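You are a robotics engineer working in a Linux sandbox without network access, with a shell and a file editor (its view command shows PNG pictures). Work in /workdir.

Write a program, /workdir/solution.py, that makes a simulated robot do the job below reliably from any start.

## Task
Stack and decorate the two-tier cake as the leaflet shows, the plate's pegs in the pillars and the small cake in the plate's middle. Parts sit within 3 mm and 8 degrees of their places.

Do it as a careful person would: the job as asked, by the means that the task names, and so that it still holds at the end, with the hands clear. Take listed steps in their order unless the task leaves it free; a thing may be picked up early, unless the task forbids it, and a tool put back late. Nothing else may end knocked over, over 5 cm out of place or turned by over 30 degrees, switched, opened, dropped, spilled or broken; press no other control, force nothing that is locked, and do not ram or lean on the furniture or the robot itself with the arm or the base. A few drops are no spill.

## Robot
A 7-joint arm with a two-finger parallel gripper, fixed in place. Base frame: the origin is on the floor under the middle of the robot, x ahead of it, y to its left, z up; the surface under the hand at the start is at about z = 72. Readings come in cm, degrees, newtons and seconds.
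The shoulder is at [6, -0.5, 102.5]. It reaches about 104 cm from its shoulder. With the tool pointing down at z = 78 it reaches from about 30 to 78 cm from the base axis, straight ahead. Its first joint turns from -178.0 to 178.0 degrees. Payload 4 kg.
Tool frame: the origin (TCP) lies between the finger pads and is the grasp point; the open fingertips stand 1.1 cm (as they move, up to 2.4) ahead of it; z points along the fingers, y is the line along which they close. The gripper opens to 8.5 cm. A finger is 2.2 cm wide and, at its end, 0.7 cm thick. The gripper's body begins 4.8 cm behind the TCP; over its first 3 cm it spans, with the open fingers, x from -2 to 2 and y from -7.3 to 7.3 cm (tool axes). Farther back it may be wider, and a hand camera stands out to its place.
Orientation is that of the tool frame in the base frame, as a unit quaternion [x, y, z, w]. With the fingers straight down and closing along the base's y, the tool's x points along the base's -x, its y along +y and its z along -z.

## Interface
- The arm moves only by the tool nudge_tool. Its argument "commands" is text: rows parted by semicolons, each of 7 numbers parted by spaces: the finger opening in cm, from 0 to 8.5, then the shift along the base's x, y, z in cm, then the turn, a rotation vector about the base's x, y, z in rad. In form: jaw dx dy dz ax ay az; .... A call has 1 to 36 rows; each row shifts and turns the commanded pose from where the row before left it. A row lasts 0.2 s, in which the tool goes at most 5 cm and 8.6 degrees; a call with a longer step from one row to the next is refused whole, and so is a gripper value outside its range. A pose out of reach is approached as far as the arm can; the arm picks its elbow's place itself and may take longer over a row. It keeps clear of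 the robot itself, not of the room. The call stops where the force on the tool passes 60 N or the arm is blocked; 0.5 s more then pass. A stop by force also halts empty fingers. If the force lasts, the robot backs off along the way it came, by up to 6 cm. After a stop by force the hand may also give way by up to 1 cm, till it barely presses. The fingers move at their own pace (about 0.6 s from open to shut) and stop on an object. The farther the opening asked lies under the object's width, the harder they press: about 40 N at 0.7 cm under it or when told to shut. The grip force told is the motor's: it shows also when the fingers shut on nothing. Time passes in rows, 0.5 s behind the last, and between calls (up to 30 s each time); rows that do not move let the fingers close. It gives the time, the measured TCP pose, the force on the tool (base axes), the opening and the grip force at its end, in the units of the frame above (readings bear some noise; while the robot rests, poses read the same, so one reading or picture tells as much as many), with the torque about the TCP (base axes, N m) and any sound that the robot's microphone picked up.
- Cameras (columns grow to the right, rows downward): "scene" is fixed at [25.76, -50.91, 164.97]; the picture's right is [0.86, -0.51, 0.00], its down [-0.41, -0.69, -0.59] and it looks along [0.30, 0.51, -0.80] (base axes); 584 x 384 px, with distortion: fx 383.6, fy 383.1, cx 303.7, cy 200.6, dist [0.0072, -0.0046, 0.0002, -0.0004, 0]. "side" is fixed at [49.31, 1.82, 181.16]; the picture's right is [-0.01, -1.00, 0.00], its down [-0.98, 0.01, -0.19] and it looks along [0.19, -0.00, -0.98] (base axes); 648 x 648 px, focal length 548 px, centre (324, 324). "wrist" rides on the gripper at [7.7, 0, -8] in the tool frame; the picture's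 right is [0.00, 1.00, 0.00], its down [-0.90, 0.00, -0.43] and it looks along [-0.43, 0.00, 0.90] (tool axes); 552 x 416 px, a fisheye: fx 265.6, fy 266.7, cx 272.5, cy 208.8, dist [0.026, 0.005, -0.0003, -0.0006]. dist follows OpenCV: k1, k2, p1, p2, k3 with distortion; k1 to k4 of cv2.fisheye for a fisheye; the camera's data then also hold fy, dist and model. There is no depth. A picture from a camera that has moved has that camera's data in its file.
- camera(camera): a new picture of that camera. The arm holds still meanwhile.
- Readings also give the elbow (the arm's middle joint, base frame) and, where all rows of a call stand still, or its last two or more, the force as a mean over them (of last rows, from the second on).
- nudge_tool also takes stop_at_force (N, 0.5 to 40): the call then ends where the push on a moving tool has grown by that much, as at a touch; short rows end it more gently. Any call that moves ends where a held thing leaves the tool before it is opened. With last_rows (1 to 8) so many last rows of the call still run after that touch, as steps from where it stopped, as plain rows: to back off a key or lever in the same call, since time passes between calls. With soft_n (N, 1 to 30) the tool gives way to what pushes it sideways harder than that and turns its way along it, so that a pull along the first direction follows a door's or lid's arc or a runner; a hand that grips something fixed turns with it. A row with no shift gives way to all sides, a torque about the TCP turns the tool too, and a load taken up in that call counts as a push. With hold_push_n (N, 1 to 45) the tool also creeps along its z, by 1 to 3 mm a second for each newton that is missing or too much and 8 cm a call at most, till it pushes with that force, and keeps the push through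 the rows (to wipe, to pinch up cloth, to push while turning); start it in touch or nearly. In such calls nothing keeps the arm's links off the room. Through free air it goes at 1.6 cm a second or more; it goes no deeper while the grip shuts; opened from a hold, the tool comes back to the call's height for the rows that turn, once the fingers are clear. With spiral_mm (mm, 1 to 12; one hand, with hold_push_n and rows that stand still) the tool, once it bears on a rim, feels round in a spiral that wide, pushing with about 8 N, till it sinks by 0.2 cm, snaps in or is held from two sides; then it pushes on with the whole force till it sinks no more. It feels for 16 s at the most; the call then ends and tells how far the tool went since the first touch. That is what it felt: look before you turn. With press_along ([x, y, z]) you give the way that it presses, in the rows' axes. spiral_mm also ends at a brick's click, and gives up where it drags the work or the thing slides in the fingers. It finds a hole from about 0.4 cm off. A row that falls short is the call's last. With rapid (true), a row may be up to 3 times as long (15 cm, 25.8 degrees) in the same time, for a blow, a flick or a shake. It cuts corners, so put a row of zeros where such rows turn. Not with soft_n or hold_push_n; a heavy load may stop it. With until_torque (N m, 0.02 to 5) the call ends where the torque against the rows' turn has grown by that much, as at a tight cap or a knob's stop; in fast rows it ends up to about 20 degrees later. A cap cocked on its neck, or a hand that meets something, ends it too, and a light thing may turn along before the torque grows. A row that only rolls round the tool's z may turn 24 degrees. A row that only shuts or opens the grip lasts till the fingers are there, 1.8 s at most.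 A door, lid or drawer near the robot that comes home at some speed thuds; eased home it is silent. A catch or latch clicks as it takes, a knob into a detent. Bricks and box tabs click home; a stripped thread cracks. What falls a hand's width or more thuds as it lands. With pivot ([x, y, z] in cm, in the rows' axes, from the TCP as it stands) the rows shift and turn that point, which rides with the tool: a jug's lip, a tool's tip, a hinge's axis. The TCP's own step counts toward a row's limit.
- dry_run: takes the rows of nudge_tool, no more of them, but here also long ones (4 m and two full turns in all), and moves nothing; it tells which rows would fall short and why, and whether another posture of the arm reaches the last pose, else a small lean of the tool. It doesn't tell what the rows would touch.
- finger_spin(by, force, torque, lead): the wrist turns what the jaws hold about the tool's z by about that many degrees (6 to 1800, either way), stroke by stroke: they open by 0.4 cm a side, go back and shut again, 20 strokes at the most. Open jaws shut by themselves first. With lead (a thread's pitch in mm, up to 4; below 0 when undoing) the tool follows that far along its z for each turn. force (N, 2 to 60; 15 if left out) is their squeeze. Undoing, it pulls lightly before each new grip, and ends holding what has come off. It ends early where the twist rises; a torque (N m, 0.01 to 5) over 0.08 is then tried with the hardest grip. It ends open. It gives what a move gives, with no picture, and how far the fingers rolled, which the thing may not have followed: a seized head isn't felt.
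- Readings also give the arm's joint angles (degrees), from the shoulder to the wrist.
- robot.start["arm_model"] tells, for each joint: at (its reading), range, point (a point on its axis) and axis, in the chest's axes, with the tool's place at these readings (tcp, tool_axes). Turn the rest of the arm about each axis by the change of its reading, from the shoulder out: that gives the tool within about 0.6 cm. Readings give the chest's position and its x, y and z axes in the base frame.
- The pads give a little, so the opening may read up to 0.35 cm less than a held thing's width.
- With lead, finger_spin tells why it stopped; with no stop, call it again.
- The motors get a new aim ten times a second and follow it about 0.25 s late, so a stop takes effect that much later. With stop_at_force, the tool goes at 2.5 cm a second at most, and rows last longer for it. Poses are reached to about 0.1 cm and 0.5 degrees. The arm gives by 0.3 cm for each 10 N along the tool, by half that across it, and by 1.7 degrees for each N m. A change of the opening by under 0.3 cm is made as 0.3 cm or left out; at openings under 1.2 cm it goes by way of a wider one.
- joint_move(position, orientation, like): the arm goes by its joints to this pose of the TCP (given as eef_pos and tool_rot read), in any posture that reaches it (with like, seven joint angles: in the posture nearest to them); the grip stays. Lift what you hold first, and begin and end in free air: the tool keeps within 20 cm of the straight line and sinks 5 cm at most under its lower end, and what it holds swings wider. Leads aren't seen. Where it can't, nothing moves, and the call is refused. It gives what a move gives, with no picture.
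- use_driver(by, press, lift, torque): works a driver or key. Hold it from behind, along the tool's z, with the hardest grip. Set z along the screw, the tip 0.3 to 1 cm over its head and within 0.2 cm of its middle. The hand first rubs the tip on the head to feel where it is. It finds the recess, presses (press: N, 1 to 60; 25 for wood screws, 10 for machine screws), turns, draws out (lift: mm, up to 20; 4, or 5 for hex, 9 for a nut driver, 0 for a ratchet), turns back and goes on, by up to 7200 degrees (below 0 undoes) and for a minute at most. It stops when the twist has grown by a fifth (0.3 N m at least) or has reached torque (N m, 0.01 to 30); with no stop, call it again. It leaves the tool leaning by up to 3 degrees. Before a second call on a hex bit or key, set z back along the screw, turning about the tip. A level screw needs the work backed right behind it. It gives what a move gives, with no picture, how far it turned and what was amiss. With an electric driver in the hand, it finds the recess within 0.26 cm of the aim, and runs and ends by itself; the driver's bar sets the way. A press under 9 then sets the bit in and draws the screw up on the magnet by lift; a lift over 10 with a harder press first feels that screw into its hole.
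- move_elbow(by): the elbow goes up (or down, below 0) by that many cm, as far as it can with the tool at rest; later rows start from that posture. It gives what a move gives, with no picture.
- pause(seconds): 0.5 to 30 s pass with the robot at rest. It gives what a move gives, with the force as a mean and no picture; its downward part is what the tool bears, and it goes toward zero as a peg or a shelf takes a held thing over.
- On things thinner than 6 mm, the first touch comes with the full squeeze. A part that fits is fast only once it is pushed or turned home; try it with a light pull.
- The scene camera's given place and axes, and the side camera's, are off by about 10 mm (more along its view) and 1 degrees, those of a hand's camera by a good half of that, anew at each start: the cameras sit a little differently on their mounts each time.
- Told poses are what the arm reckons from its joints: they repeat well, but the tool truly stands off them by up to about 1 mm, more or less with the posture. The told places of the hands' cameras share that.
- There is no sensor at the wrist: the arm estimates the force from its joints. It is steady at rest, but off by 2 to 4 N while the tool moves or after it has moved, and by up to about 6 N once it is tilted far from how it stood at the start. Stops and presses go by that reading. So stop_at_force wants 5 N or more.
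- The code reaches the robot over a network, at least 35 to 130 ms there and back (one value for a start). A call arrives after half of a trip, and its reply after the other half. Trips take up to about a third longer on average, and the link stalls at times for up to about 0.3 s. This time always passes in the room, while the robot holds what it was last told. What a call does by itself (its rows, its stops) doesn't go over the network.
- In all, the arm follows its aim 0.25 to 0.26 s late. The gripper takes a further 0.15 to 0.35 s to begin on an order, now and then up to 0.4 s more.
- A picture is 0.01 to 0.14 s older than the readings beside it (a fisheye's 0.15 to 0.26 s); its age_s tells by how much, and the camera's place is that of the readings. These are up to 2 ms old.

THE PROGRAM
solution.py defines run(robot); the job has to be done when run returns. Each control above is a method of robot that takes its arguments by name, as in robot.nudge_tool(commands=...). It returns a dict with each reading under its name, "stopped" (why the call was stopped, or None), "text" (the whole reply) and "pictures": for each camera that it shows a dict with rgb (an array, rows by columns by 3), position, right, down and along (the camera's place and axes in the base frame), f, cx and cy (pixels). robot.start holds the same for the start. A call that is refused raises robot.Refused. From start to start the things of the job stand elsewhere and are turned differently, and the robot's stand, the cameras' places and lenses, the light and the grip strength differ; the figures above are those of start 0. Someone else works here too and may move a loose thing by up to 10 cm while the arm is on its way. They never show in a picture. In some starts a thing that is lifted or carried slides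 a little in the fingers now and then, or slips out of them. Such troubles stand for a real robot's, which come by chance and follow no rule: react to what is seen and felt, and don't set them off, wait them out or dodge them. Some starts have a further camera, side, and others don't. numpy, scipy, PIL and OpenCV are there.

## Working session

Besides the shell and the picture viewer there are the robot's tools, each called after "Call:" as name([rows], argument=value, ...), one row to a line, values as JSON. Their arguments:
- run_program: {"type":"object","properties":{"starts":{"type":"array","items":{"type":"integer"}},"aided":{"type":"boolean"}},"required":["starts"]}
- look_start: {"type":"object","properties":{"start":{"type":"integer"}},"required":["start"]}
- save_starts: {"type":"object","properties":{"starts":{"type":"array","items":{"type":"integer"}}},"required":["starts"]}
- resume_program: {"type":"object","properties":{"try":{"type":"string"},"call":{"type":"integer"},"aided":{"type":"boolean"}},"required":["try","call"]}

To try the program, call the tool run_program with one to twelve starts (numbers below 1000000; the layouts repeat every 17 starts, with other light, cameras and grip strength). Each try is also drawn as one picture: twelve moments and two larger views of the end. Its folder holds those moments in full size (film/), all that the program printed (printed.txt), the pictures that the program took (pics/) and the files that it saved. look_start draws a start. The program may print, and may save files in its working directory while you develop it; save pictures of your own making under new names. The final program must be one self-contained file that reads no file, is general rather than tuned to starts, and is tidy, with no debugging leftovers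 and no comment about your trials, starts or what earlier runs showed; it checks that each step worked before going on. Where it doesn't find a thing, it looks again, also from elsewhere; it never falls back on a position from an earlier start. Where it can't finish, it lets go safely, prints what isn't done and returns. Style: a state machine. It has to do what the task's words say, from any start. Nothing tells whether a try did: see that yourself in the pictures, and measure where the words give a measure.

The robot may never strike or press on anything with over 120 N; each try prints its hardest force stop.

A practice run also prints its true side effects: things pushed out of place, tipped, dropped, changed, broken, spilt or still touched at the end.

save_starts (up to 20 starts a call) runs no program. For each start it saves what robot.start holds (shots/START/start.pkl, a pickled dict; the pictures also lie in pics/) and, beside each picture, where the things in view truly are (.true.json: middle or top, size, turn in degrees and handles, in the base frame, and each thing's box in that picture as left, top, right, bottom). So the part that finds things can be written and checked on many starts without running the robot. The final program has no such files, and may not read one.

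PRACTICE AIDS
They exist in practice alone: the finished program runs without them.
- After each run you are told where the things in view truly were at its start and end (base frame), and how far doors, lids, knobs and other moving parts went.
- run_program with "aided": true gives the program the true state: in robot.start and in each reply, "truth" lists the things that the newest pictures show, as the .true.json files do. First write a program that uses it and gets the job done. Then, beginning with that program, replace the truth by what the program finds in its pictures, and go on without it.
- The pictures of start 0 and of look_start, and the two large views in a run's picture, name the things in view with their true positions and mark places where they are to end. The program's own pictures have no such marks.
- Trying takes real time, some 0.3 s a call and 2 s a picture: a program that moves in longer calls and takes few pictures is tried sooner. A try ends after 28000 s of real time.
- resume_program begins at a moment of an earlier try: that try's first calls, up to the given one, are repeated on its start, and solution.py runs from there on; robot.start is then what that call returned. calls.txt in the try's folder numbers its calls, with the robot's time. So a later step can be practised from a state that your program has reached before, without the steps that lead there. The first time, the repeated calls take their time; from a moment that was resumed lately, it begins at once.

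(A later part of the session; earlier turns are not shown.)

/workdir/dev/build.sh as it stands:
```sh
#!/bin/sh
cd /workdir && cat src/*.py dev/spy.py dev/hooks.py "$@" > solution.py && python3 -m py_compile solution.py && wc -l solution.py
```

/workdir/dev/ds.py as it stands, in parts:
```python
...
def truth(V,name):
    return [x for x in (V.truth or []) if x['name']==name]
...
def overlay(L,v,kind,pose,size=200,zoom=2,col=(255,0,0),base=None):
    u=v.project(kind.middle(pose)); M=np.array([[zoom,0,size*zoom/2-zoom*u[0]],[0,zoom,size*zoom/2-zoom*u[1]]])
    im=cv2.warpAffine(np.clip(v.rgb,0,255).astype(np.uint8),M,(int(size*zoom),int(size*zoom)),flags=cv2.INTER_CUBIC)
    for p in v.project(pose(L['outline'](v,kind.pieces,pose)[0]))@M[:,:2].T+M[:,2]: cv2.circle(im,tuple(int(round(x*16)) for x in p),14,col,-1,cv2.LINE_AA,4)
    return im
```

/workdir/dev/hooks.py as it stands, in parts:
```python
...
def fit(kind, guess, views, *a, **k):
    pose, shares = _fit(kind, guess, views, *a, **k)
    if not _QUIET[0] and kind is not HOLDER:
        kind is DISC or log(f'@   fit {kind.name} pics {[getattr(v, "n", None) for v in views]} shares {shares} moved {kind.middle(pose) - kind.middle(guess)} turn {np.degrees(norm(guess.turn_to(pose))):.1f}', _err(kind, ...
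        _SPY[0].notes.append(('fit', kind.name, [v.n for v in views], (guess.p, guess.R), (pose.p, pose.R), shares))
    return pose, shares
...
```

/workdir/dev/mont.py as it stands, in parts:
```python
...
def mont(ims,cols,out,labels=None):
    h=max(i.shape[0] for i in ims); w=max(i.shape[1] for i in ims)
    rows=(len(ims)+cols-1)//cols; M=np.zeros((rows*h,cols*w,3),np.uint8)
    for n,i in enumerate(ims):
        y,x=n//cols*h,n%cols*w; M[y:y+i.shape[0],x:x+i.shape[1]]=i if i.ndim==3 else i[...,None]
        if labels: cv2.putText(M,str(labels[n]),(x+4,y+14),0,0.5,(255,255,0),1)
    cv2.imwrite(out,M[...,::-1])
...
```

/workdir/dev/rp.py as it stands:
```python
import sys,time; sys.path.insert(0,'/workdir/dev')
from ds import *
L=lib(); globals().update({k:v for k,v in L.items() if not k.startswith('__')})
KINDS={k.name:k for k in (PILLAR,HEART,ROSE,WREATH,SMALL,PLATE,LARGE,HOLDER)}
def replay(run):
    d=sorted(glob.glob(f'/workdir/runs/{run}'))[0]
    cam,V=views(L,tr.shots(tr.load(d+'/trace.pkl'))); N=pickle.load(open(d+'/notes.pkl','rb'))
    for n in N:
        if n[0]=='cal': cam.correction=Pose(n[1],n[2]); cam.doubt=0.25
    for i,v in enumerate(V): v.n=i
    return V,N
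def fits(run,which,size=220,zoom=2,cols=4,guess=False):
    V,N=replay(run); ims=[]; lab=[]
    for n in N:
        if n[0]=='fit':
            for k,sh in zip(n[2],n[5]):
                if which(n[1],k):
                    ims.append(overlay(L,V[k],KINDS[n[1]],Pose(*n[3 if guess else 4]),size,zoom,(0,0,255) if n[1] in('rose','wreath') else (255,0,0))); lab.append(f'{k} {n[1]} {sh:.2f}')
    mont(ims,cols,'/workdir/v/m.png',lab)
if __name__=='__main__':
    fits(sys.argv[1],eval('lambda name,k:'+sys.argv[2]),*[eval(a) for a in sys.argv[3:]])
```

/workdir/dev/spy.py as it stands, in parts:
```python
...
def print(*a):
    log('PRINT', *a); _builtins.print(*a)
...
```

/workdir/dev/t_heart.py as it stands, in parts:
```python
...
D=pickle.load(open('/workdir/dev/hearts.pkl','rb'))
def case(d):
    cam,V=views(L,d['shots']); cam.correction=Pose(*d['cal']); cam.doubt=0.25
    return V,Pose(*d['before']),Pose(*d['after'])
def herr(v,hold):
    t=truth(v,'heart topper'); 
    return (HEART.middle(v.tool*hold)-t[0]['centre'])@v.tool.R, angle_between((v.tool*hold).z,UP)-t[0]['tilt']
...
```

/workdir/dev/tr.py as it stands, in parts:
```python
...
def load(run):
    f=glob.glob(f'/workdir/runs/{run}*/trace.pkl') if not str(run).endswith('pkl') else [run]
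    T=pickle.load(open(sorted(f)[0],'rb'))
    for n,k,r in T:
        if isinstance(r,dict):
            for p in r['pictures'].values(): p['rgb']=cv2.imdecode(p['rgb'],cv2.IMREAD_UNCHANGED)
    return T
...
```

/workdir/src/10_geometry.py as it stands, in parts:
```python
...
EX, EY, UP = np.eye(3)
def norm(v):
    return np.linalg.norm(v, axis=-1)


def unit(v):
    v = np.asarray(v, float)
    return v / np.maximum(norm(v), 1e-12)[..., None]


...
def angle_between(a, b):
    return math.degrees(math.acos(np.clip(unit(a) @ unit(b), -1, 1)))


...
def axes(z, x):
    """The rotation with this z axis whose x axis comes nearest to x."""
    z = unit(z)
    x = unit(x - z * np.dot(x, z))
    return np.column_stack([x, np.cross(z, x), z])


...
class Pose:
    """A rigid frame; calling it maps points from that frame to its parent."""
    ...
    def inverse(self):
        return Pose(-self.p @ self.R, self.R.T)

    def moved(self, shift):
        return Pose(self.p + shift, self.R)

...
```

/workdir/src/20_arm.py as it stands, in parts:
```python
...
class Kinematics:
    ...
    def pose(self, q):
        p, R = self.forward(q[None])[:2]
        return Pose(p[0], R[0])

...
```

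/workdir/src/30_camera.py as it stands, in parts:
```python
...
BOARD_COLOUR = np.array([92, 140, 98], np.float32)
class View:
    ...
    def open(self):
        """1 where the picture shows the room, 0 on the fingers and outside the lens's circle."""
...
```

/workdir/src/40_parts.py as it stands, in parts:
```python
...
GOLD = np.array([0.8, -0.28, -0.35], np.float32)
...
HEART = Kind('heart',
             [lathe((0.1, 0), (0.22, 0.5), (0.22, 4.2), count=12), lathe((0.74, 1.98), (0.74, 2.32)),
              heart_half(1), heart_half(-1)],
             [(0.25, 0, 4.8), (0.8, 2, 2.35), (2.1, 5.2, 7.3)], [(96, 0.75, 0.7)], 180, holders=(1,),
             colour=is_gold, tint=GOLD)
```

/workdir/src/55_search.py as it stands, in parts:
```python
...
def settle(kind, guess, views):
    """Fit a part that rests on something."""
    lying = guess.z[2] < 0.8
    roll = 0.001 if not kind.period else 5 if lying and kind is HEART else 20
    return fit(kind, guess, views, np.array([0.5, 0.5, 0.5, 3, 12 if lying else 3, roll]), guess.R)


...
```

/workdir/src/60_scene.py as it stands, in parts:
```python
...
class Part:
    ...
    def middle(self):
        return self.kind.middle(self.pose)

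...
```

```bash
cd /workdir && cat src/78_fork.py src/90_job.py; cat dev/t_heart.py dev/hooks.py
```

```text
class CakeFork(Handler):
    """Handles the small cake, which is soft and a little wider than the open jaws.

    The open fingers, pointing down, push it like a fork and slide up to its widest place when a holder stops it.
    Where they stick, they squeeze it lightly and move on while it recovers.
    """
    HEIGHT = 3.6                            # of the TCP over the cake's foot
    CLEAR, TOUCH, DEEP = 5.0, 3.15, 0.5     # from the TCP to the cake's axis
    STOP = 6.5                              # from a holder to the axis of the cake that touches it
    SQUEEZE = (8.2, 7.9)
    PUSH_GAP, PUSH_REACH = 3.0, 5.55        # the opening for a small push, and from the TCP to the cake's axis then

    def _tool(self, foot, azimuth, behind, lean=0):
        return Pose(foot + self.HEIGHT * UP - behind * heading(azimuth),
                    axes(heading(azimuth, 90 + lean), heading(azimuth)))

    def _see(self, part):
        """Follow the cake by the hole in its top; gives how far ahead of the TCP its axis is."""
        offset = hole_offset(self.eyes.look(), part.pose, 3.0)
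        if offset is None:
            raise Setback('the small cake is not seen between the fingers')
        part.pose = part.pose.moved(offset)
        return (part.pose.p - self.arm.pose.p) @ self.arm.pose.x

    def _lane(self, part):
        """The best way to push the cake to a holder: the tool's track and the loose parts on it."""
        scene, lanes, hand = self.scene, [], hand_balls(JAW_OPEN)
        foot = level(part.middle) + BOARD_TOP * UP
        others = [other for other in scene.parts if not other.placed and other is not part]
        entries = np.array(list(itertools.product((0, 14, -14, 28, -28), (0, 12, 24))))     # turn and lean
        for holder in scene.holders:
            azimuth = azimuth_of(holder.pose.p - foot)
            stop = holder.pose.p - self.STOP * heading(azimuth)
            touch, end = self._tool(stop, azimuth, self.TOUCH), self._tool(stop, azimuth, self.DEEP)
            starts = [self._tool(foot, azimuth + turn, self.CLEAR, lean) for turn, lean in entries]
            tracks = [[start.moved(7 * UP), start, touch, end.moved(1.5 * end.x), end.moved(8 * UP)]
                      for start in starts]
            fixed = scene.things(part, holder, *others)
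            costs = self.arm.rate(tracks, scene.room() + fixed, hand, 0.1, 1.2) + np.abs(entries).sum(1) / 15
            for index in cheapest(costs, 1):
                swept = [starts[index].towards(touch, share) for share in np.linspace(0, 1, 16)] + [end]
                cakes = [Pose(point) for point in np.linspace(foot, stop, 16)[1:]]

                def room(solids):
                    return min(hand_clearance(solids, swept, hand).min(),
                               hand_clearance(solids, cakes, SMALL.balls(Pose())).min())

                if room(fixed) > 0:
                    blockers = [other for other in others if room(other.kind.solids(other.pose)) < 0.4]
                    lever = abs(np.cross(stop - scene.large.pose.p, end.x)[2])  # with which the push turns the board
                    cost = costs[index] + (norm(stop - foot) + lever) / 15 + 3 * len(blockers)
                    lanes.append((cost, tracks[index], blockers))
        if not lanes:
            raise Setback('the small cake cannot be pushed to a holder')
        return min(lanes, key=lambda lane: lane[0])[1:]

    def blockers(self, part):
        return self._lane(part)[1]

    def _stroke(self, shift):
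        """Squeeze the cake, then open the fingers and move them at once."""
        for opening in (*self.SQUEEZE, 7.6):
            self.arm.set_jaw(opening)
        self.arm.rows([(JAW_OPEN, shift, np.zeros(3))])

    def take(self, part, to_place):
        arm, scene = self.arm, self.scene
        views = self.eyes.locate(part)
        track, blockers = self._lane(part)
        if blockers:
            raise Setback('something lies in the way of the small cake')
        arm.set_jaw(JAW_OPEN)
        arm.travel(track, scene.solids())
        self._confirm_still_there(part, views)
        _, start, touch, *_ = track
        way, stop = touch.x, level(touch(self.TOUCH * EX)) + BOARD_TOP * UP
        arm.line(start.moved(3.5 * UP), 8)
        if arm.feel(start, 2.5, 8):
            raise Setback('the hand met something beside the small cake')
        arm.line(touch, 3)
        part.pose = Pose(stop)
        self._get_round(part, stop, way)
        for opening in self.SQUEEZE:
            arm.set_jaw(opening)
        scene.move_board(way * max((part.pose.p - stop) @ way, 0))
        self.resting, arm.way_out = False, arm.pose.moved(6 * UP)
        arm.line(arm.pose.moved(3 * UP), 2.5)
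        arm.line(arm.way_out, 6)

    def _get_round(self, part, stop, way):
        """Work the fingers up to the middle of the cake that stands against a holder."""
        arm = self.arm
        arm.way_out = arm.pose.moved(7 * UP - 2 * way)
        ahead = self._see(part)
        self._holding(part, arm.pose.inverse() * part.pose)
        self.resting, arm.way_out = True, None
        for _ in range(14):
            slid = (part.pose.p - stop) @ way
            if ahead < self.DEEP + 0.15 or slid > 2:
                break
            step = min(0.7, ahead - self.DEEP + 0.1) * way + (part.pose.p - arm.pose.p) @ arm.pose.y * arm.pose.y / 2
            if slid > 0.4:
                self._stroke(step)
            else:
                arm.line(arm.aim.moved(step), 1.3)
            ahead = self._see(part)
        arm.line(arm.aim.moved(-0.5 * way), 1.3)
        if self._see(part) > self.DEEP + 0.6:
            raise Setback('the fingers do not get round the small cake')
        self._holding(part, arm.pose.inverse() * part.pose)

    def holds(self):
        return hole_offset(self.eyes.look(), self.arm.pose * self.hold, 2.5) is not None

    def measure(self):
        part = self.scene.held
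        part.pose = self.arm.pose * self.hold
        self._see(part)
        self._holding(part, self.arm.pose.inverse() * part.pose)

    def _set_down(self, feet):
        """Carry the cake to the easiest of some places and lower it there; False if none can be reached."""
        arm, scene, part = self.arm, self.scene, self.scene.held
        tools = [Pose(foot - R @ self.hold.p, R) for foot in feet
                 for R in (axes(-UP, heading(azimuth)) for azimuth in range(0, 360, 15))]
        tracks = [[tool.moved(3 * UP), tool, tool.moved(-6 * tool.x)] for tool in tools]
        costs = arm.rate(tracks, scene.solids(part), hand_balls(JAW_OPEN), 0.5, 1.5)
        index = arm.glide_to_best(tracks, costs + [norm(arm.pose.turn_to(tool)) for tool in tools], scene.solids())
        if index is None:
            return False
        foot = tools[index](self.hold.p)
        self.measure()
        arm.line(Pose(foot - tools[index].R @ self.hold.p - 0.1 * UP, tools[index].R), 1.5)
        part.pose, self.resting, arm.way_out = Pose(foot), True, None
        return True

    def put(self):
        self.scene.held.placed = self._set_down([self.scene.seats(SMALL)[0].p])
        return self.scene.held.placed

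    def park(self):
        if not self._set_down(self.scene.free_spots(4)):
            raise Setback('the small cake cannot be set down')

    def let_go(self):
        arm, part = self.arm, self.scene.held
        home = self.scene.seats(SMALL)[0].p if part.placed else part.pose.p - 1.5 * arm.pose.x
        way = unit(level(arm.pose.x))
        arm.set_jaw(JAW_OPEN)
        for _ in range(10):
            try:
                if self._see(part) > self.TOUCH:
                    break
            except Setback:
                break
            arm.line(arm.aim.moved(np.clip((home - part.pose.p) @ way + 0.5, 0, 3) * way), 1.5)
            self._stroke(-3 * way)
        else:
            raise Setback('the fingers do not come off the small cake')
        self.forget()
        arm.way_out = arm.aim.moved(-2 * way + 4 * UP)
        arm.line(arm.way_out.moved(-4 * UP), 3)
        arm.line(arm.way_out, 8)

    def check(self, part):
        try:
            self.eyes.measure_top_tier()
        except Setback:
            part.placed = False
            raise
        return True

    def centre(self):
        """Push the cake, with all that is on it, till it stands in the middle of the plate."""
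        part, further = self.scene.placed(SMALL)[0], 0.0
        miss = self.eyes.measure_top_tier()
        for _ in range(6):
            if norm(miss) < (0.16 if self.scene.placed(HEART) else 0.09):
                return
            way = unit(miss)
            self._push(part.pose.p + miss + further * way, azimuth_of(way))
            miss = self.eyes.measure_top_tier()
            further = np.clip(further + miss @ way, -0.2, 0.3)
        if norm(miss) > 0.2:
            raise Setback('the small cake is not in the middle of the plate')

    def _push(self, goal, azimuth):
        """Push the cake to a place with the sides of the fingertips."""
        arm, solids, way = self.arm, self.scene.solids(), heading(azimuth)
        cake = self.scene.placed(SMALL)[0]
        back = (norm(goal - cake.pose.p) + 1) * way
        tip = goal + 2.2 * UP - (self.PUSH_REACH - PAD_HALF_WIDTH) * way
        tools = [Pose(tip - R @ [side * PAD_HALF_WIDTH, 0, fingertip(self.PUSH_GAP)], R) for side in (1, -1)
                 for R in (axes(heading(azimuth, dip), side * way) for dip in (85, 70))]
        tracks = [[tool.moved(5 * UP - 2 * way - back), tool.moved(-back), tool] for tool in tools]
        arm.set_jaw(self.PUSH_GAP)
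        costs = arm.rate(tracks, self.scene.solids(cake), hand_balls(self.PUSH_GAP), 0.5, 1.5)
        over, start, end = tracks[arm.travel_to_best(tracks, costs, solids)]
        arm.line(start, 6)
        arm.creep([end.moved(-0.4 * way), end], (0, 0, fingertip(self.PUSH_GAP)), 1, 12)
        arm.line(start, 3)
        arm.line(over, 8)
        self.scene.move_top_tier(goal - cake.pose.p)


# ---------------------------------------------------------------------- the job

class Job:
    """The state machine: each state does its work and gives the next state, or None at the end."""
    ORDER = (ROSE, PILLAR, PLATE, SMALL, WREATH, HEART)
    PATIENCE = 10       # setbacks without progress after which the job is given up
    MOST_STEPS = 250

    def __init__(self, robot):
        self.robot = robot
        self.arm, self.scene = Arm(robot), Scene()
        self.eyes = Eyes(self.arm, self.scene)
        tools = self.arm, self.scene, self.eyes
        self.handlers = {**dict.fromkeys(self.ORDER, Pincher(*tools)), PLATE: PlateTongs(*tools), SMALL: CakeFork(*tools)}
        self.part, self.to_place = None, True       # the part at hand, and whether it goes to its place or aside
        self.centred = True                         # nothing has touched the small cake since it was centred
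        self.setbacks = self.attempts = 0

    @property
    def handler(self):
        return self.handlers[self.part.kind]

    def missing(self):
        """The kinds of parts that are not all placed, in the leaflet's order."""
        return [kind for kind in self.ORDER if len(self.scene.placed(kind)) < self.scene.WANTED[kind]]

    def run(self):
        state = self.survey
        for step in itertools.count():
            if step > self.MOST_STEPS or self.setbacks >= self.PATIENCE:
                state = self.finish
            try:
                state = state()
            except (Setback, self.robot.Refused) as trouble:
                print(f'Setback: {trouble}.')
                self.setbacks += 1
                state = self.recover
            if state is None:
                return

    def survey(self):
        """Look over the table, a second time from other places if a part is not found."""
        self.eyes.survey()
        if len(self.scene.parts) <= sum(self.scene.WANTED.values()):
            self.eyes.survey()
        return self.choose

    def choose(self):
        """Choose the next part by the leaflet, or one that is in its way."""
        if not self.centred and self.setbacks < 4:
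            return self.centre
        if not self.missing():
            return self.finish
        kind = self.missing()[0]
        if not self.scene.loose(kind):
            raise Setback(f'no {kind.name} is seen')
        part = self.handlers[kind].easiest(self.scene.loose(kind))
        blockers = self.handlers[kind].blockers(part)
        self.part, self.to_place = (blockers[0], False) if blockers else (part, True)
        return self.take

    def take(self):
        self.attempts = 0
        self.handler.take(self.part, self.to_place)
        return self.measure

    def measure(self):
        """Find how the part sits in the hand."""
        self.attempts += 1
        self.handler.measure()
        return self.put if self.to_place else self.park

    def put(self):
        self.centred &= not self.scene.placed(PLATE)
        return self.release if self.handler.put() else self.park

    def park(self):
        """Lay the part aside, to take it anew later."""
        self.setbacks += self.to_place
        self.handler.park()
        return self.release

    def release(self):
        self.handler.let_go()
        return self.check if self.part.placed else self.survey

    def check(self):
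        if not self.handler.check(self.part):
            print(f'Setback: the {self.part.kind.name} does not sit in its place.')
            self.setbacks += 3
            return self.choose
        self.setbacks = 0
        return self.survey if self.part.kind is SMALL else self.choose

    def centre(self):
        self.handlers[SMALL].centre()
        self.centred = True
        return self.choose

    def recover(self):
        """Get the hand into free air; then go on with the part if it is still held, else look again."""
        if self.scene.held and self.handler.resting:
            return self.release
        self.arm.withdraw()
        if self.scene.held:
            if self.handler.holds():
                return self.measure if self.attempts < 4 else self.park
            self.handler.forget()
        return self.survey

    def finish(self):
        """Set down what may still be held, get the hand clear and tell what is left undone."""
        for step in (self.arm.withdraw, self._set_down, self._lower_and_open, self._stand_clear):
            try:
                step()
            except (Setback, self.robot.Refused) as trouble:
                print(f'Setback: {trouble}.')
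        left = [kind.name for kind in self.missing()] + ['centring the small cake'] * (not self.centred)
        print('Not done: ' + ', '.join(left) + '.' if left else 'The cake is stacked and decorated.')

    def _set_down(self):
        if self.scene.held:
            if not self.handler.resting:
                self.handler.park()
            self.handler.let_go()

    def _lower_and_open(self):
        if self.scene.held:
            if not self.handler.resting:
                self.arm.feel(self.arm.aim.moved(-30 * UP), 2.5, 6)
            self.arm.set_jaw(self.arm.gap + 1.5)
            self.handler.forget()

    def _stand_clear(self):
        if self.scene.large:
            self.eyes.look_at(self.scene.large.top + 14 * UP, 22)


def run(robot):
    Job(robot).run()
import sys; sys.path.insert(0,'/workdir/dev')
from rp import *
D=pickle.load(open('/workdir/dev/hearts.pkl','rb'))
def case(d):
    cam,V=views(L,d['shots']); cam.correction=Pose(*d['cal']); cam.doubt=0.25
    return V,Pose(*d['before']),Pose(*d['after'])
def herr(v,hold):
    t=truth(v,'heart topper'); 
    return (HEART.middle(v.tool*hold)-t[0]['centre'])@v.tool.R, angle_between((v.tool*hold).z,UP)-t[0]['tilt']
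if __name__=='__main__':
    ims=[];lab=[]
    for i,d in enumerate(D):
        V,b,a=case(d); v=V[0]
        print(i,d['run'],d['grip'],'before',*herr(v,b),'after',*herr(v,a),'hover',*(herr(V[1],a) if d['put'] else ''))
        ims.append(overlay(L,v,HEART,v.tool*a,130,2.1)); lab.append(f'{i}')
    mont(ims,5,'/workdir/v/m.png',lab)


# ---- development hooks
_TN = {'pillar': 'cake pillar', 'heart': 'heart topper', 'rose': 'sugar rose', 'wreath': 'sugar wreath', 'small cake': 'small iced cake', 'separator plate': 'separator plate', 'large cake': 'large iced cake'}
_SPY = [None]
def _err(kind, pose):
    T = [t for t in (_SPY[0].truth or []) if t['name'] == _TN.get(kind.name)]
    m = kind.middle(pose); s = f'at {m} tilt {angle_between(pose.z, UP):.0f}'
    if T:
        t = min(T, key=lambda t: norm(t['centre'] - m)); s += f" err {m - t['centre']} true tilt {t['tilt']} yaw {t['yaw']}"
    return s
def _hook(cls, name, after=None, before=None):
    if not hasattr(cls, name): return
    f = getattr(cls, name)
    def g(self, *a, **k):
        if before: before(self, *a, **k)
        r = f(self, *a, **k)
        if after: after(self, r, *a, **k)
        return r
    setattr(cls, name, g)
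_fit = fit; _QUIET = [0]; _FITS = []
def fit(kind, guess, views, *a, **k):
    pose, shares = _fit(kind, guess, views, *a, **k)
    if not _QUIET[0] and kind is not HOLDER:
        kind is DISC or log(f'@   fit {kind.name} pics {[getattr(v, "n", None) for v in views]} shares {shares} moved {kind.middle(pose) - kind.middle(guess)} turn {np.degrees(norm(guess.turn_to(pose))):.1f}', _err(kind, pose))
        _SPY[0].notes.append(('fit', kind.name, [v.n for v in views], (guess.p, guess.R), (pose.p, pose.R), shares))
    return pose, shares
_laid_flat = laid_flat
def laid_flat(kind, pose, views):
    _QUIET[0] += 1; p = _laid_flat(kind, pose, views); _QUIET[0] -= 1; p is pose and log('@     NOT flat', _err(kind, p)); return p
_dot_offsets = dot_offsets
def dot_offsets(view, points, within, *a):
    o = _dot_offsets(view, points, within, *a); a or log(f'@   dots pic {view.n} z {points[0][2]:.1f}', str(o[:, :2].round(2).tolist()).replace('[nan, nan]', '-')); return o
_calibrate = calibrate
def calibrate(camera, views, top):
    t = _calibrate(camera, views, top); c = camera.correction
    _SPY[0].notes.append(('cal', c.p, c.R)); log('@ calibrated', c.p, np.degrees(Pose().turn_to(c)), _err(LARGE, t.moved(-LARGE_HEIGHT * UP)), 'yaw %.1f z %.2f' % (azimuth_of(t.x), t.p[2])); return t
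_hook(Camera, 'look', after=lambda s, v: setattr(v, 'n', _SPY[0].npic - 1))
_hook(Search, 'find', before=lambda s, k: _QUIET.__setitem__(0, 1), after=lambda s, r, k: (_QUIET.__setitem__(0, 0), log('@   found', k.name, r and _err(k, r))))
for _n in ('survey', 'take', 'measure', 'put', 'park', 'release', 'check', 'centre', 'recover', 'finish'):
    _hook(Job, _n, before=lambda s, _n=_n: log('@ ==', _n, s.part and s.part.kind.name, s.part and s.part.middle, f'call {len(_SPY[0].trace)} pic {_SPY[0].npic}'))
_hook(Pincher, 'plan', after=lambda s, r, p, seats: log('@   plan', p.kind.name, p.middle, bool(seats), r and (r.grip.height, r.grip.slant, r.opening, round(r.cost, 2))))
_CR = []
_hook(Arm, 'creep', before=lambda s, goals, point, *a: _CR.__setitem__(slice(None), [list(goals), point, []]), after=lambda s, r, *a: log('@   creep left %.2f' % r, ' '.join(_CR[2]), s.force, s.stopped and s.stopped[:30]))
_hook(Arm, 'glide_to_best', after=lambda s, r, t, c, *a: log('@   glide', r, r is not None and round(c[r], 2), s.pose.p, 'z', s.pose.z, 'x', s.pose.x, 'q', np.degrees(s.q).round()))
_hook(CakeFork, '_see', after=lambda s, r, p, *a: log('@   see ahead %.2f gap %.2f/%.1f' % (r, s.arm.gap, s.arm.squeeze), s.arm.force, _err(SMALL, p.pose)))
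_hook(Handler, '_holding', after=lambda s, r, p, h: log('@   hold', p.kind.name, h(p.kind.height / 2 * UP), 'z', h.z, 'x', h.x, _err(p.kind, s.arm.pose * h), 'my yaw %.1f' % azimuth_of((s.arm.pose * h).x)))
_drift = drift
def drift(*a):
    r = _drift(*a); log('@   drift %.1f' % r); return r
def _at_stop(s, r, view, px):
    if px == 7: log('@   in hand', _err(s.scene.held.kind, s.arm.pose * s.hold), 'seat', s.scene.seats(s.scene.held.kind)[0].p)
_hook(Pincher, '_has_shifted', after=_at_stop)
_hook(Pincher, '_fit_hold', before=lambda s, v: _QUIET.__setitem__(0, 1), after=lambda s, r, v: (_QUIET.__setitem__(0, 0), r and fit(s.scene.held.kind, v.tool * r, [v], np.full(6, 1e-4), reaches=(2.5,))))
_hook(Arm, 'pinch', after=lambda s, r, *a: (r or s.robot.camera(camera='wrist'), log('@   pinch', r, s.gap, s.squeeze, s.pose.p, s.force, r or _SPY[0].npic - 1)))
_hook(Arm, 'feel', after=lambda s, r, goal, *a, **k: _CR and _CR[0] and _CR[2].append('(%d,%d,%d)' % tuple(np.round(100 * (s.pose(_CR[1]) - _CR[0].pop(0)(_CR[1]))))))
_setback = Setback.__init__
Setback.__init__ = lambda s, *a: (_setback(s, *a), log('@ SETBACK', *a))[0]

def _snap(job):
    sc = job.scene; n = sum(not isinstance(t[2], str) for t in _SPY[0].trace) - 1 + _BASE[0]
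    _SPY[0].notes.append(('state', n, (sc.board.p, sc.board.R), [(p.kind.name, p.pose.p, p.pose.R, p.placed) for p in sc.parts], (job.eyes.camera.correction.p, job.eyes.camera.correction.R), job.eyes.camera.gain, job.centred))
    log('@ == choose at', n)
_BASE = [0]
_hook(Job, 'choose', before=_snap)
_hook(Eyes, 'measure_top_tier', after=lambda s, r: log('@   top tier miss', r[:2], _err(SMALL, s.scene.placed(SMALL)[0].pose), [(w.pose.p - s.scene.placed(SMALL)[0].pose.p)[:2] for w in s.scene.placed(WREATH)]))
_hook(CakeFork, '_push', before=lambda s, g, a: log('@   push to', g, round(a)))
_hook(CakeFork, '_stroke', before=lambda s, g: log('@   stroke', round(norm(g), 2)))
_hook(PlateTongs, '_fit_disc', after=lambda s, r, v, t: log('@   disc', v.n, r and _err(PLATE, r), r and (v.tool.inverse() * r)(UP) - s.hold(UP)))
```

```bash
cd /workdir && cat dev/mk_heart.py dev/rp.py dev/ed.py dev/st.py; sh dev/build.sh; python3 dev/t_heart.py
```

```text
import sys,re; sys.path.insert(0,'/workdir/dev')
from rp import *
out=[]
def vec(s): return np.array([float(x) for x in s.split()])
for f in sorted(glob.glob('/workdir/runs/03*/log.txt')):
    txt=open(f).read()
    if '== measure heart' not in txt: continue
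    run=f.split('/')[-2]; S=tr.shots(tr.load(f[:-7]+'trace.pkl')); N=pickle.load(open(f[:-7]+'notes.pkl','rb'))
    cal=[n for n in N if n[0]=='cal']
    if not cal: continue
    H=r'hold heart \[(.*?)\] z \[(.*?)\] x \[(.*?)\]'
    for m in re.finditer(r'== measure heart.*pic (\d+)',txt):
        n=int(m.group(1)); nxt=txt[m.end():]; nxt=nxt[:nxt.index('@ ==')]
        if not re.search(H,nxt): continue
        hs=[]
        for h in (re.findall(H,txt[:m.start()])[-1],re.findall(H,nxt)[0]):
            Rm=axes(vec(h[1]),vec(h[2])); hs.append((vec(h[0])-Rm[:,2]*HEART.height/2,Rm))
        g=re.findall(r'plan heart .*\((\d\.\d+), (-?\d+),',txt[:m.start()])[-1]
        put=txt[m.end()+len(nxt):].startswith('@ == put')
        out.append(dict(run=run,n=n,shots=S[n:n+3],cal=cal[0][1:],before=hs[0],after=hs[1],grip=(float(g[0]),int(g[1])),put=put))
pickle.dump(out,open('/workdir/dev/hearts.pkl','wb')); print(len(out))
import sys,time; sys.path.insert(0,'/workdir/dev')
from ds import *
L=lib(); globals().update({k:v for k,v in L.items() if not k.startswith('__')})
KINDS={k.name:k for k in (PILLAR,HEART,ROSE,WREATH,SMALL,PLATE,LARGE,HOLDER)}
def replay(run):
    d=sorted(glob.glob(f'/workdir/runs/{run}'))[0]
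    cam,V=views(L,tr.shots(tr.load(d+'/trace.pkl'))); N=pickle.load(open(d+'/notes.pkl','rb'))
    for n in N:
        if n[0]=='cal': cam.correction=Pose(n[1],n[2]); cam.doubt=0.25
    for i,v in enumerate(V): v.n=i
    return V,N
def fits(run,which,size=220,zoom=2,cols=4,guess=False):
    V,N=replay(run); ims=[]; lab=[]
    for n in N:
        if n[0]=='fit':
            for k,sh in zip(n[2],n[5]):
                if which(n[1],k):
                    ims.append(overlay(L,V[k],KINDS[n[1]],Pose(*n[3 if guess else 4]),size,zoom,(0,0,255) if n[1] in('rose','wreath') else (255,0,0))); lab.append(f'{k} {n[1]} {sh:.2f}')
    mont(ims,cols,'/workdir/v/m.png',lab)
if __name__=='__main__':
    fits(sys.argv[1],eval('lambda name,k:'+sys.argv[2]),*[eval(a) for a in sys.argv[3:]])
def sub(f,a,b):
    f='/workdir/'+f; s=open(f).read(); assert s.count(a)==1,(f,a,s.count(a)); open(f,'w').write(s.replace(a,b))
def between(f,a,b,new):
    """replace from the start of a up to (not including) b; b=None: to the end"""
    f='/workdir/'+f; s=open(f).read(); assert s.count(a)==1,(f,a,s.count(a)); i=s.index(a); j=len(s) if b is None else s.index(b,i+1); open(f,'w').write(s[:i]+new+s[j:])
import sys; sys.path.insert(0,'/workdir/dev')
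from rp import *
class R_: 
    class Refused(Exception): pass
def state(run,call):
    """a Job with the last noted scene before a call and the arm as it stood then"""
    d=f'/workdir/runs/{run}'; T=pickle.load(open(d+'/trace.pkl','rb')); N=pickle.load(open(d+'/notes.pkl','rb'))
    r=R_(); r.start=T[0][2]; job=Job(r); s=job.scene
    n=[n for n in N if n[0]=='state' and n[1]<=call][-1]
    s.set_board(Pose(*n[2])); s.furnish(); s.unseen=[]; s.parts=[Part(KINDS[k],Pose(p,Rm),pl) for k,p,Rm,pl in n[3]]; s.large=s.placed(LARGE)[0]
    job.arm._read([t[2] for t in T[:call+1] if isinstance(t[2],dict) and 'eef_pos' in t[2]][-1]); job.arm.aim=job.arm.pose
    return job
2296 solution.py
0 030_start14 (6.25, 50) before [0.   0.05 0.02] 0.6159304808842393 after [ 0.15  0.03 -0.15] 0.6159304808842393 hover [ 0.09 -0.11 -0.05] -1.9455602206243632
1 030_start14 (6.25, 50) before [ 0.11 -0.12 -0.06] -2.849095574742354 after [ 0.03 -0.1  -0.08] -1.8076448041657611 hover [ 0.02 -0.09  0.02] -1.715419896454168
2 032_start4 (2.2, -6) before [-0.01 -0.06 -0.12] -0.24684924940255826 after [-0.11 -0.01 -0.08] 0.30833334625791053 hover [  7.62   5.07 -16.96] -11.48066414520703
3 032_start4 (6.25, 5) before [-0.04  0.07 -0.03] 0.01398239985933003 after [-0.16  0.07  0.03] 1.1537100678133925 hover [-0.09  0.03  0.02] -1.862757967254734
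4 033_start4 (6.25, 5) before [-0.03  0.08 -0.07] 0.13186576002797779 after [-0.17  0.07 -0.01] 1.2700805523198682 hover [-0.07  0.06 -0.01] -0.7405686752831757
5 034_start1 (2.2, -6) before [-0.03  0.08 -0.07] 0.16339723606718337 after [-0.08  0.03 -0.09] 1.2984545184597636 hover [  9.93 -51.84 -16.71] -10.565928633807758
6 034_start1 (6.25, -6) before [-0.02 -0.06 -0.13] 0.22623818566874832 after [-0.36 -0.02  0.16] 1.3688695683831469 hover [-0.34 -0.02  0.23] -1.7798908228224775
7 034_start2 (6.25, 5) before [-0.12 -0.02 -0.03] 0.14318243920486395 after [-0.15  0.01 -0.11] 0.7123396572245753 hover [-0.12 -0.01 -0.13] 0.312915319106192
8 034_start3 (6.25, -6) before [ 0.01 -0.03 -0.03] 1.192865549132037 after [-0.58 -0.03  0.43] 1.1931843705216494 hover
9 034_start3 (6.25, -6) before [ 0.04  0.1  -0.09] -0.23494700572472027 after [-0.62  0.03  0.47] 1.4802762817772503 hover [-0.69 -0.06  0.47] -1.6345357570433883
10 034_start3 (6.25, -6) before [-0.64 -0.06  0.51] 1.8251166896239965 after [-0.17 -0.03  0.15] 1.8250357716682402 hover [-0.17 -0.02  0.13] -1.4240780489130576
11 034_start5 (6.25, 15) before [ 0.05 -0.03 -0.1 ] 0.6029166367419236 after [-0.12  0.02  0.02] 1.8568046653060293 hover [-0.24  0.01 -0.  ] -0.6422419033902093
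12 034_start6 (6.25, -6) before [ 0.08 -0.02 -0.06] 1.447687307280276 after [-0.08  0.03 -0.02] 2.0147910128625597 hover
13 034_start6 (6.25, -6) before [-0.02 -0.01 -0.09] 0.10406354183740518 after [-0.11  0.04 -0.01] -0.524633500533298 hover [-0.12  0.03  0.04] 0.22687394493204946
14 036_start10 (6.25, 5) before [ 0.03 -0.03 -0.14] 0.8682883044405401 after [ 0.06  0.   -0.18] 1.4324355724498474 hover [-0.01  0.06 -0.12] -0.415980229450716
15 036_start11 (2.2, -6) before [-0.01  0.07 -0.13] 0.023012003961184746 after [-0.04  0.02  0.02] 0.07855088850615743 hover [ 12.58  -6.29 -15.82] -12.295532102935113
16 036_start11 (6.25, -6) before [ 0.04  0.06 -0.08] 0.054007897886762635 after [-0.12  0.05  0.07] 1.2546394014498787 hover [-0.13  0.04  0.03] -1.8456289338155611
17 036_start7 (6.25, 5) before [ 0.03  0.13 -0.09] -0.21104972742301698 after [-0.06  0.07  0.04] 0.3577934214725502 hover [-0.15  0.11 -0.04] -0.7058451870301574
18 036_start7 (6.25, -6) before [ 0.09 -0.06 -0.03] 0.1801428393307276 after [-0.72 -0.04  0.58] 0.7511781559743724 hover [-0.82  0.02  0.53] -0.6915922649420781
19 036_start7 (6.25, 5) before [ 0.07  0.1  -0.11] -0.14035274882526494 after [-0.07  0.15  0.03] -0.14024012425646504 hover [-0.17  0.11 -0.02] 0.016581381278157625
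20 036_start7 (6.25, 50) before [-0.04 -0.2   0.18] -3.449328794838879 after [-0.25 -0.11  0.32] -2.6632959092997175 hover [-0.23 -0.13  0.26] -1.4882605323169604
21 036_start7 (6.25, 50) before [-0.28 -0.07  0.3 ] -1.592485640265424 after [-0.28 -0.04  0.34] -0.04908369029477755 hover [-0.28 -0.05  0.37] -2.9685866038665205
22 036_start8 (6.25, 5) before [ 0.02 -0.14 -0.02] -2.8854478973823774 after [-0.03 -0.06 -0.08] -0.03210453754891773 hover [-0.05 -0.02 -0.05] 0.26966137800709533
23 036_start9 (6.25, -6) before [ 0.02  0.08 -0.08] 0.9295837143945391 after [-0.51  0.02  0.18] 0.9294014002263253 hover [-0.41 -0.04  0.3 ] -0.6301201032069701
```

```bash
cd /workdir && cat > /tmp/a.py <<'E'
import sys; sys.path.insert(0,'/workdir/dev')
from t_heart import *
ims=[];lab=[]
for i in (8,18,23,19,13,20):
    V,b,a=case(D[i]); v=V[0]
    t=truth(v,'heart topper')[0]
    p=v.tool*b; p=p.moved(t['centre']-HEART.middle(p))
    ims.append(overlay(L,v,HEART,p,130,3.8)); lab.append(f'{i} true place')
mont(ims,3,'/workdir/v/m.png',lab)
E
python3 /tmp/a.py
```

```text
(no output)
```

View /workdir/v/m.png

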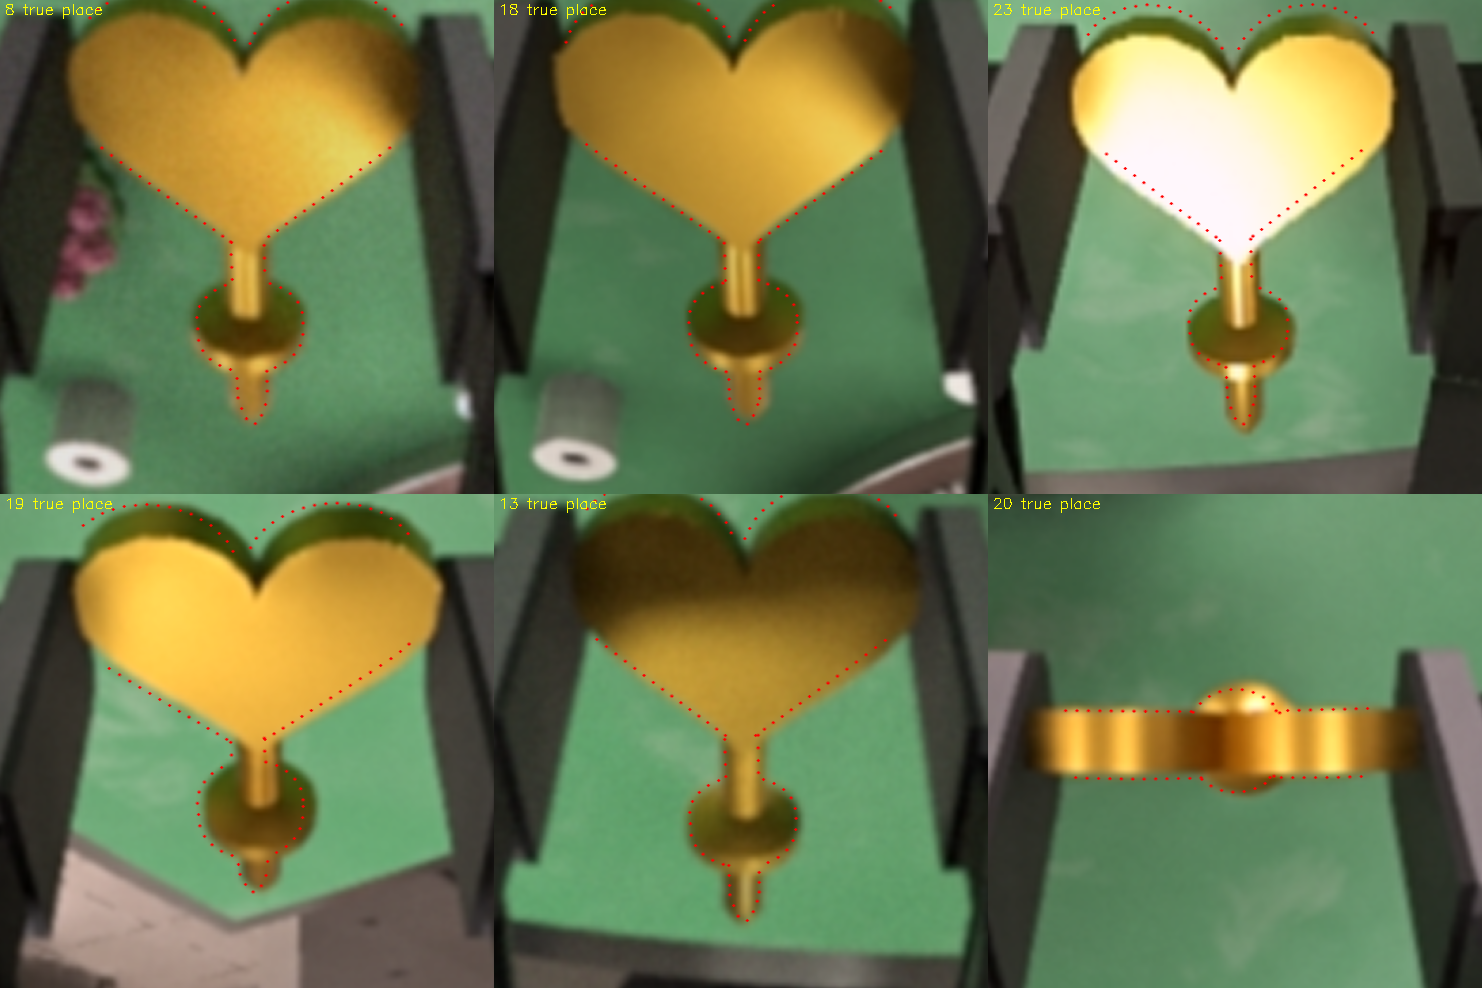

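```bash
cd /workdir && cat > /tmp/a.py <<'E'
import sys; sys.path.insert(0,'/workdir/dev')
from t_heart import *
import copy
from dataclasses import replace
bd=unit(BOARD_COLOUR).astype(np.float32)
def resid(rgb): return norm(rgb-(rgb@bd)[...,None]*bd)
IM={'gold':lambda c:c@GOLD,
 'blue':lambda c:c@np.float32([0.15,0,-1]),
 'blue2':lambda c:c@np.float32([0.4,0,-1]),
 'max':lambda c:np.maximum(0.7*(c@GOLD),c@np.float32([0.15,0,-1])+84),
 'dist':lambda c:np.minimum(norm(c-BOARD_COLOUR),110),
 'dist2':lambda c:norm(c-BOARD_COLOUR),
 'hue':lambda c:100*np.minimum(resid(c)/(norm(c)+30),0.35),
 'hue2':lambda c:150*resid(c)/(norm(c)+30),
}
K=replace(HEART,tint=np.float32([1,0,0]))
for name,f in IM.items():
  for lw in (0.4,0.1):
    E=[];S=[]
    for i,d in enumerate(D):
        if i in(10,21) or d['grip'][1]==50: continue
        V,b,a=case(d); v=V[0]; w=copy.copy(v); w.rgb=np.dstack([f(v.rgb)]*3).astype(np.float32)
        g=v.tool*b; ray=unit(HEART.middle(g)-v.pose.p); fr=axes(ray,np.cross(v.tool.y,ray))
        p,sh=fit(K,g,[w],np.array([0.4,0.08,lw,4,10,4]),fr,(14,9,5,3,2.5))
        e,t=herr(v,v.tool.inverse()*p); E.append([*(e@v.tool.R.T@fr),t]); S.append(sh[0])
    E=np.array(E); print(name,lw,'mean',E.mean(0).round(2),'sd',E.std(0).round(2),'max',np.abs(E).max(0).round(2),'share',np.mean(S).round(2),np.min(S).round(2))
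E
python3 /tmp/a.py
```

```text
gold 0.4 mean [-0.1   0.03  0.27  0.3 ] sd [0.07 0.05 0.34 1.69] max [0.24 0.14 0.99 5.86] share 0.84 0.65
gold 0.1 mean [-0.12  0.03 -0.02 -1.13] sd [0.08 0.04 0.05 2.47] max [0.33 0.14 0.13 6.08] share 0.8 0.59
blue 0.4 mean [-0.05  0.03 -0.07 -0.26] sd [0.06 0.04 0.13 0.68] max [0.18 0.15 0.38 2.28] share 0.87 0.62
blue 0.1 mean [-0.05  0.03 -0.06 -0.14] sd [0.06 0.04 0.06 0.51] max [0.16 0.15 0.14 1.07] share 0.87 0.59
blue2 0.4 mean [-0.06  0.03 -0.09 -0.25] sd [0.06 0.04 0.11 0.67] max [0.19 0.15 0.43 1.63] share 0.92 0.69
blue2 0.1 mean [-0.06  0.03 -0.06 -0.05] sd [0.06 0.04 0.04 0.45] max [0.17 0.15 0.12 0.83] share 0.92 0.65
max 0.4 mean [-0.05  0.03 -0.02 -0.07] sd [0.06 0.04 0.07 0.53] max [0.18 0.15 0.19 1.01] share 0.95 0.9
max 0.1 mean [-0.05  0.03 -0.04 -0.17] sd [0.06 0.04 0.05 0.55] max [0.18 0.15 0.13 1.19] share 0.95 0.89
dist 0.4 mean [-0.05  0.03  0.01  0.01] sd [0.06 0.04 0.11 0.78] max [0.19 0.15 0.25 1.54] share 0.98 0.93
dist 0.1 mean [-0.05  0.03 -0.02 -0.15] sd [0.06 0.04 0.07 0.79] max [0.19 0.15 0.14 1.64] share 0.98 0.93
dist2 0.4 mean [-0.06  0.03  0.16 -0.08] sd [0.07 0.04 0.26 1.72] max [0.21 0.15 0.92 6.41] share 0.94 0.69
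dist2 0.1 mean [-0.07  0.03  0.01 -0.89] sd [0.08 0.04 0.07 2.36] max [0.28 0.15 0.14 6.91] share 0.93 0.69
hue 0.4 mean [-0.07  0.03 -0.    0.11] sd [0.05 0.04 0.08 0.57] max [0.19 0.15 0.17 1.67] share 0.92 0.68
hue 0.1 mean [-0.07  0.03 -0.03 -0.03] sd [0.05 0.04 0.05 0.6 ] max [0.19 0.15 0.11 1.22] share 0.92 0.69
hue2 0.4 mean [-0.07  0.03  0.    0.12] sd [0.06 0.04 0.09 0.67] max [0.19 0.15 0.17 1.73] share 0.96 0.77
hue2 0.1 mean [-0.07  0.03 -0.03 -0.04] sd [0.05 0.04 0.05 0.67] max [0.19 0.15 0.12 1.33] share 0.96 0.77
```

```bash
cd /workdir && cat > /tmp/b.py <<'E'
import sys; sys.path.insert(0,'/workdir/dev')
from rp import *
import copy
from dataclasses import replace
bd=unit(BOARD_COLOUR).astype(np.float32)
def resid(rgb): return norm(rgb-(rgb@bd)[...,None]*bd)
IM={'gold':lambda c:c@GOLD,
 'max':lambda c:np.maximum(0.7*(c@GOLD),c@np.float32([0.15,0,-1])+84),
 'max2':lambda c:np.maximum(0.7*(c@GOLD),1.3*(c@np.float32([0.15,0.6,-1]))),
 'hue2':lambda c:150*resid(c)/(norm(c)+30),
}
R={k:[] for k in IM}
for f in sorted(glob.glob('/workdir/runs/03[346]*/notes.pkl')):
    run=f.split('/')[-2]; N=pickle.load(open(f,'rb'))
    F=[n for n in N if n[0]=='fit' and n[1]=='heart' and len(n[2])>=2]
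    if not F or not any(n[0]=='cal' for n in N): continue
    V,N=replay(run)
    for n in F:
        vs=[V[k] for k in n[2]]; t=truth(vs[0],'heart topper')
        if not t or norm(t[0]['centre']-HEART.middle(Pose(*n[3])))>1: continue
        for name,fn in IM.items():
            ws=[copy.copy(v) for v in vs]
            for w in ws: w.rgb=np.dstack([fn(w.rgb)]*3).astype(np.float32)
            HEART.tint=np.float32([1,0,0])
            p,sh=settle(HEART,Pose(*n[3]),ws)
            e=(HEART.middle(p)-t[0]['centre'])@p.R
            R[name].append([*e,angle_between(p.z,UP)-t[0]['tilt'],sh.mean(),sh.min(),t[0]['tilt']>45,p.p[2]>85])
for k,E in R.items():
    E=np.array(E)
    for nm,m in (('lying',E[:,6]==1),('holder',(E[:,6]==0)&(E[:,7]==0)),('placed',(E[:,6]==0)&(E[:,7]==1))):
        e=E[m][:,:6]; print(k,nm,len(e),'mean',e.mean(0).round(2),'sd',e.std(0).round(2),'minshare',e[:,4].min().round(2))
E
time python3 /tmp/b.py
```

```text
gold lying 50 mean [-0.03  0.12 -0.01 -0.99  0.89  0.84] sd [0.05 0.05 0.06 1.13 0.04 0.07] minshare 0.8/tmp/b.py:31: RuntimeWarning: Mean of empty slice.
  e=E[m][:,:6]; print(k,nm,len(e),'mean',e.mean(0).round(2),'sd',e.std(0).round(2),'minshare',e[:,4].min().round(2))
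numpy/_core/_methods.py:136: RuntimeWarning: invalid value encountered in divide
  ret = um.true_divide(
numpy/_core/_methods.py:222: RuntimeWarning: Degrees of freedom <= 0 for slice
  ret = _var(a, axis=axis, dtype=dtype, out=out, ddof=ddof,
numpy/_core/_methods.py:180: RuntimeWarning: invalid value encountered in divide
  arrmean = um.true_divide(arrmean, div, out=arrmean,
numpy/_core/_methods.py:211: RuntimeWarning: invalid value encountered in divide
  ret = um.true_divide(
Traceback (most recent call last):
  File "/tmp/b.py", line 31, in <module>
    e=E[m][:,:6]; print(k,nm,len(e),'mean',e.mean(0).round(2),'sd',e.std(0).round(2),'minshare',e[:,4].min().round(2))
                                                                                                ~~~~~~~~~~^^
ValueError: zero-size array to reduction operation minimum which has no identity

real	0m38.959s
user	0m35.031s
sys	0m3.099s
```

```bash
cd /workdir && sed -i 's/e=E\[m\]\[:,:6\]; print/e=E[m][:,:6]; len(e) and print/' /tmp/b.py && python3 /tmp/b.py
```

```text
gold lying 50 mean [-0.03  0.12 -0.01 -0.99  0.89  0.84] sd [0.05 0.05 0.06 1.13 0.04 0.07] minshare 0.8
gold placed 12 mean [-0.01 -0.05 -0.05  0.72  0.68  0.64] sd [0.08 0.06 0.06 0.39 0.02 0.03] minshare 0.65
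max lying 50 mean [-0.02  0.03 -0.    0.04  0.78  0.73] sd [0.05 0.06 0.06 0.66 0.06 0.07] minshare 0.62
max placed 12 mean [ 0.   -0.04 -0.09  0.83  0.7   0.62] sd [0.05 0.07 0.09 0.41 0.07 0.1 ] minshare 0.58
max2 lying 50 mean [-0.02  0.05 -0.01 -0.36  0.96  0.94] sd [0.05 0.05 0.06 0.67 0.02 0.03] minshare 0.9
max2 placed 12 mean [-0.   -0.06 -0.16  0.92  0.61  0.56] sd [0.07 0.06 0.06 0.34 0.03 0.04] minshare 0.55
hue2 lying 50 mean [-0.03  0.1  -0.   -0.42  0.86  0.81] sd [0.05 0.07 0.05 0.62 0.08 0.1 ] minshare 0.59
hue2 placed 12 mean [-0.01 -0.04 -0.09  0.58  0.64  0.6 ] sd [0.06 0.06 0.06 0.45 0.05 0.06] minshare 0.54
```

```bash
cd /workdir && python3 - <<'E'
s=open('/tmp/a.py').read()
a=s.index("IM={"); b=s.index("K=replace")
s=s[:a]+"IM={'max2':lambda c:np.maximum(0.7*(c@GOLD),1.3*(c@np.float32([0.15,0.6,-1]))),'max3':lambda c:np.maximum(0.6*(c@GOLD),1.6*(c@np.float32([0,0.7,-1]))),'max4':lambda c:np.maximum(0.7*(c@GOLD),(c@np.float32([0.15,0.35,-1]))+35)}\n"+s[b:].replace('(0.4,0.1)','(0.4,0.15,0.08)')
open('/tmp/a.py','w').write(s)
E
python3 /tmp/a.py
```

```text
max2 0.4 mean [-0.05  0.03  0.02  0.09] sd [0.06 0.04 0.06 0.6 ] max [0.18 0.15 0.13 1.72] share 0.98 0.94
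max2 0.15 mean [-0.05  0.03 -0.   -0.  ] sd [0.06 0.04 0.05 0.6 ] max [0.18 0.15 0.1  1.52] share 0.98 0.94
max2 0.08 mean [-0.06  0.03 -0.03 -0.11] sd [0.06 0.04 0.04 0.62] max [0.18 0.15 0.1  1.31] share 0.98 0.93
max3 0.4 mean [-0.05  0.03  0.03  0.07] sd [0.06 0.04 0.07 0.64] max [0.18 0.15 0.16 1.61] share 0.98 0.93
max3 0.15 mean [-0.05  0.03  0.   -0.03] sd [0.06 0.04 0.05 0.63] max [0.18 0.15 0.1  1.35] share 0.98 0.93
max3 0.08 mean [-0.05  0.03 -0.02 -0.15] sd [0.06 0.04 0.04 0.64] max [0.18 0.15 0.09 1.31] share 0.98 0.94
max4 0.4 mean [-0.06  0.03 -0.02  0.04] sd [0.06 0.04 0.06 0.5 ] max [0.19 0.15 0.15 1.14] share 0.98 0.91
max4 0.15 mean [-0.06  0.03 -0.03 -0.  ] sd [0.06 0.04 0.05 0.51] max [0.19 0.15 0.12 0.95] share 0.98 0.91
max4 0.08 mean [-0.06  0.03 -0.04 -0.08] sd [0.06 0.04 0.04 0.56] max [0.18 0.15 0.11 0.97] share 0.98 0.91
```

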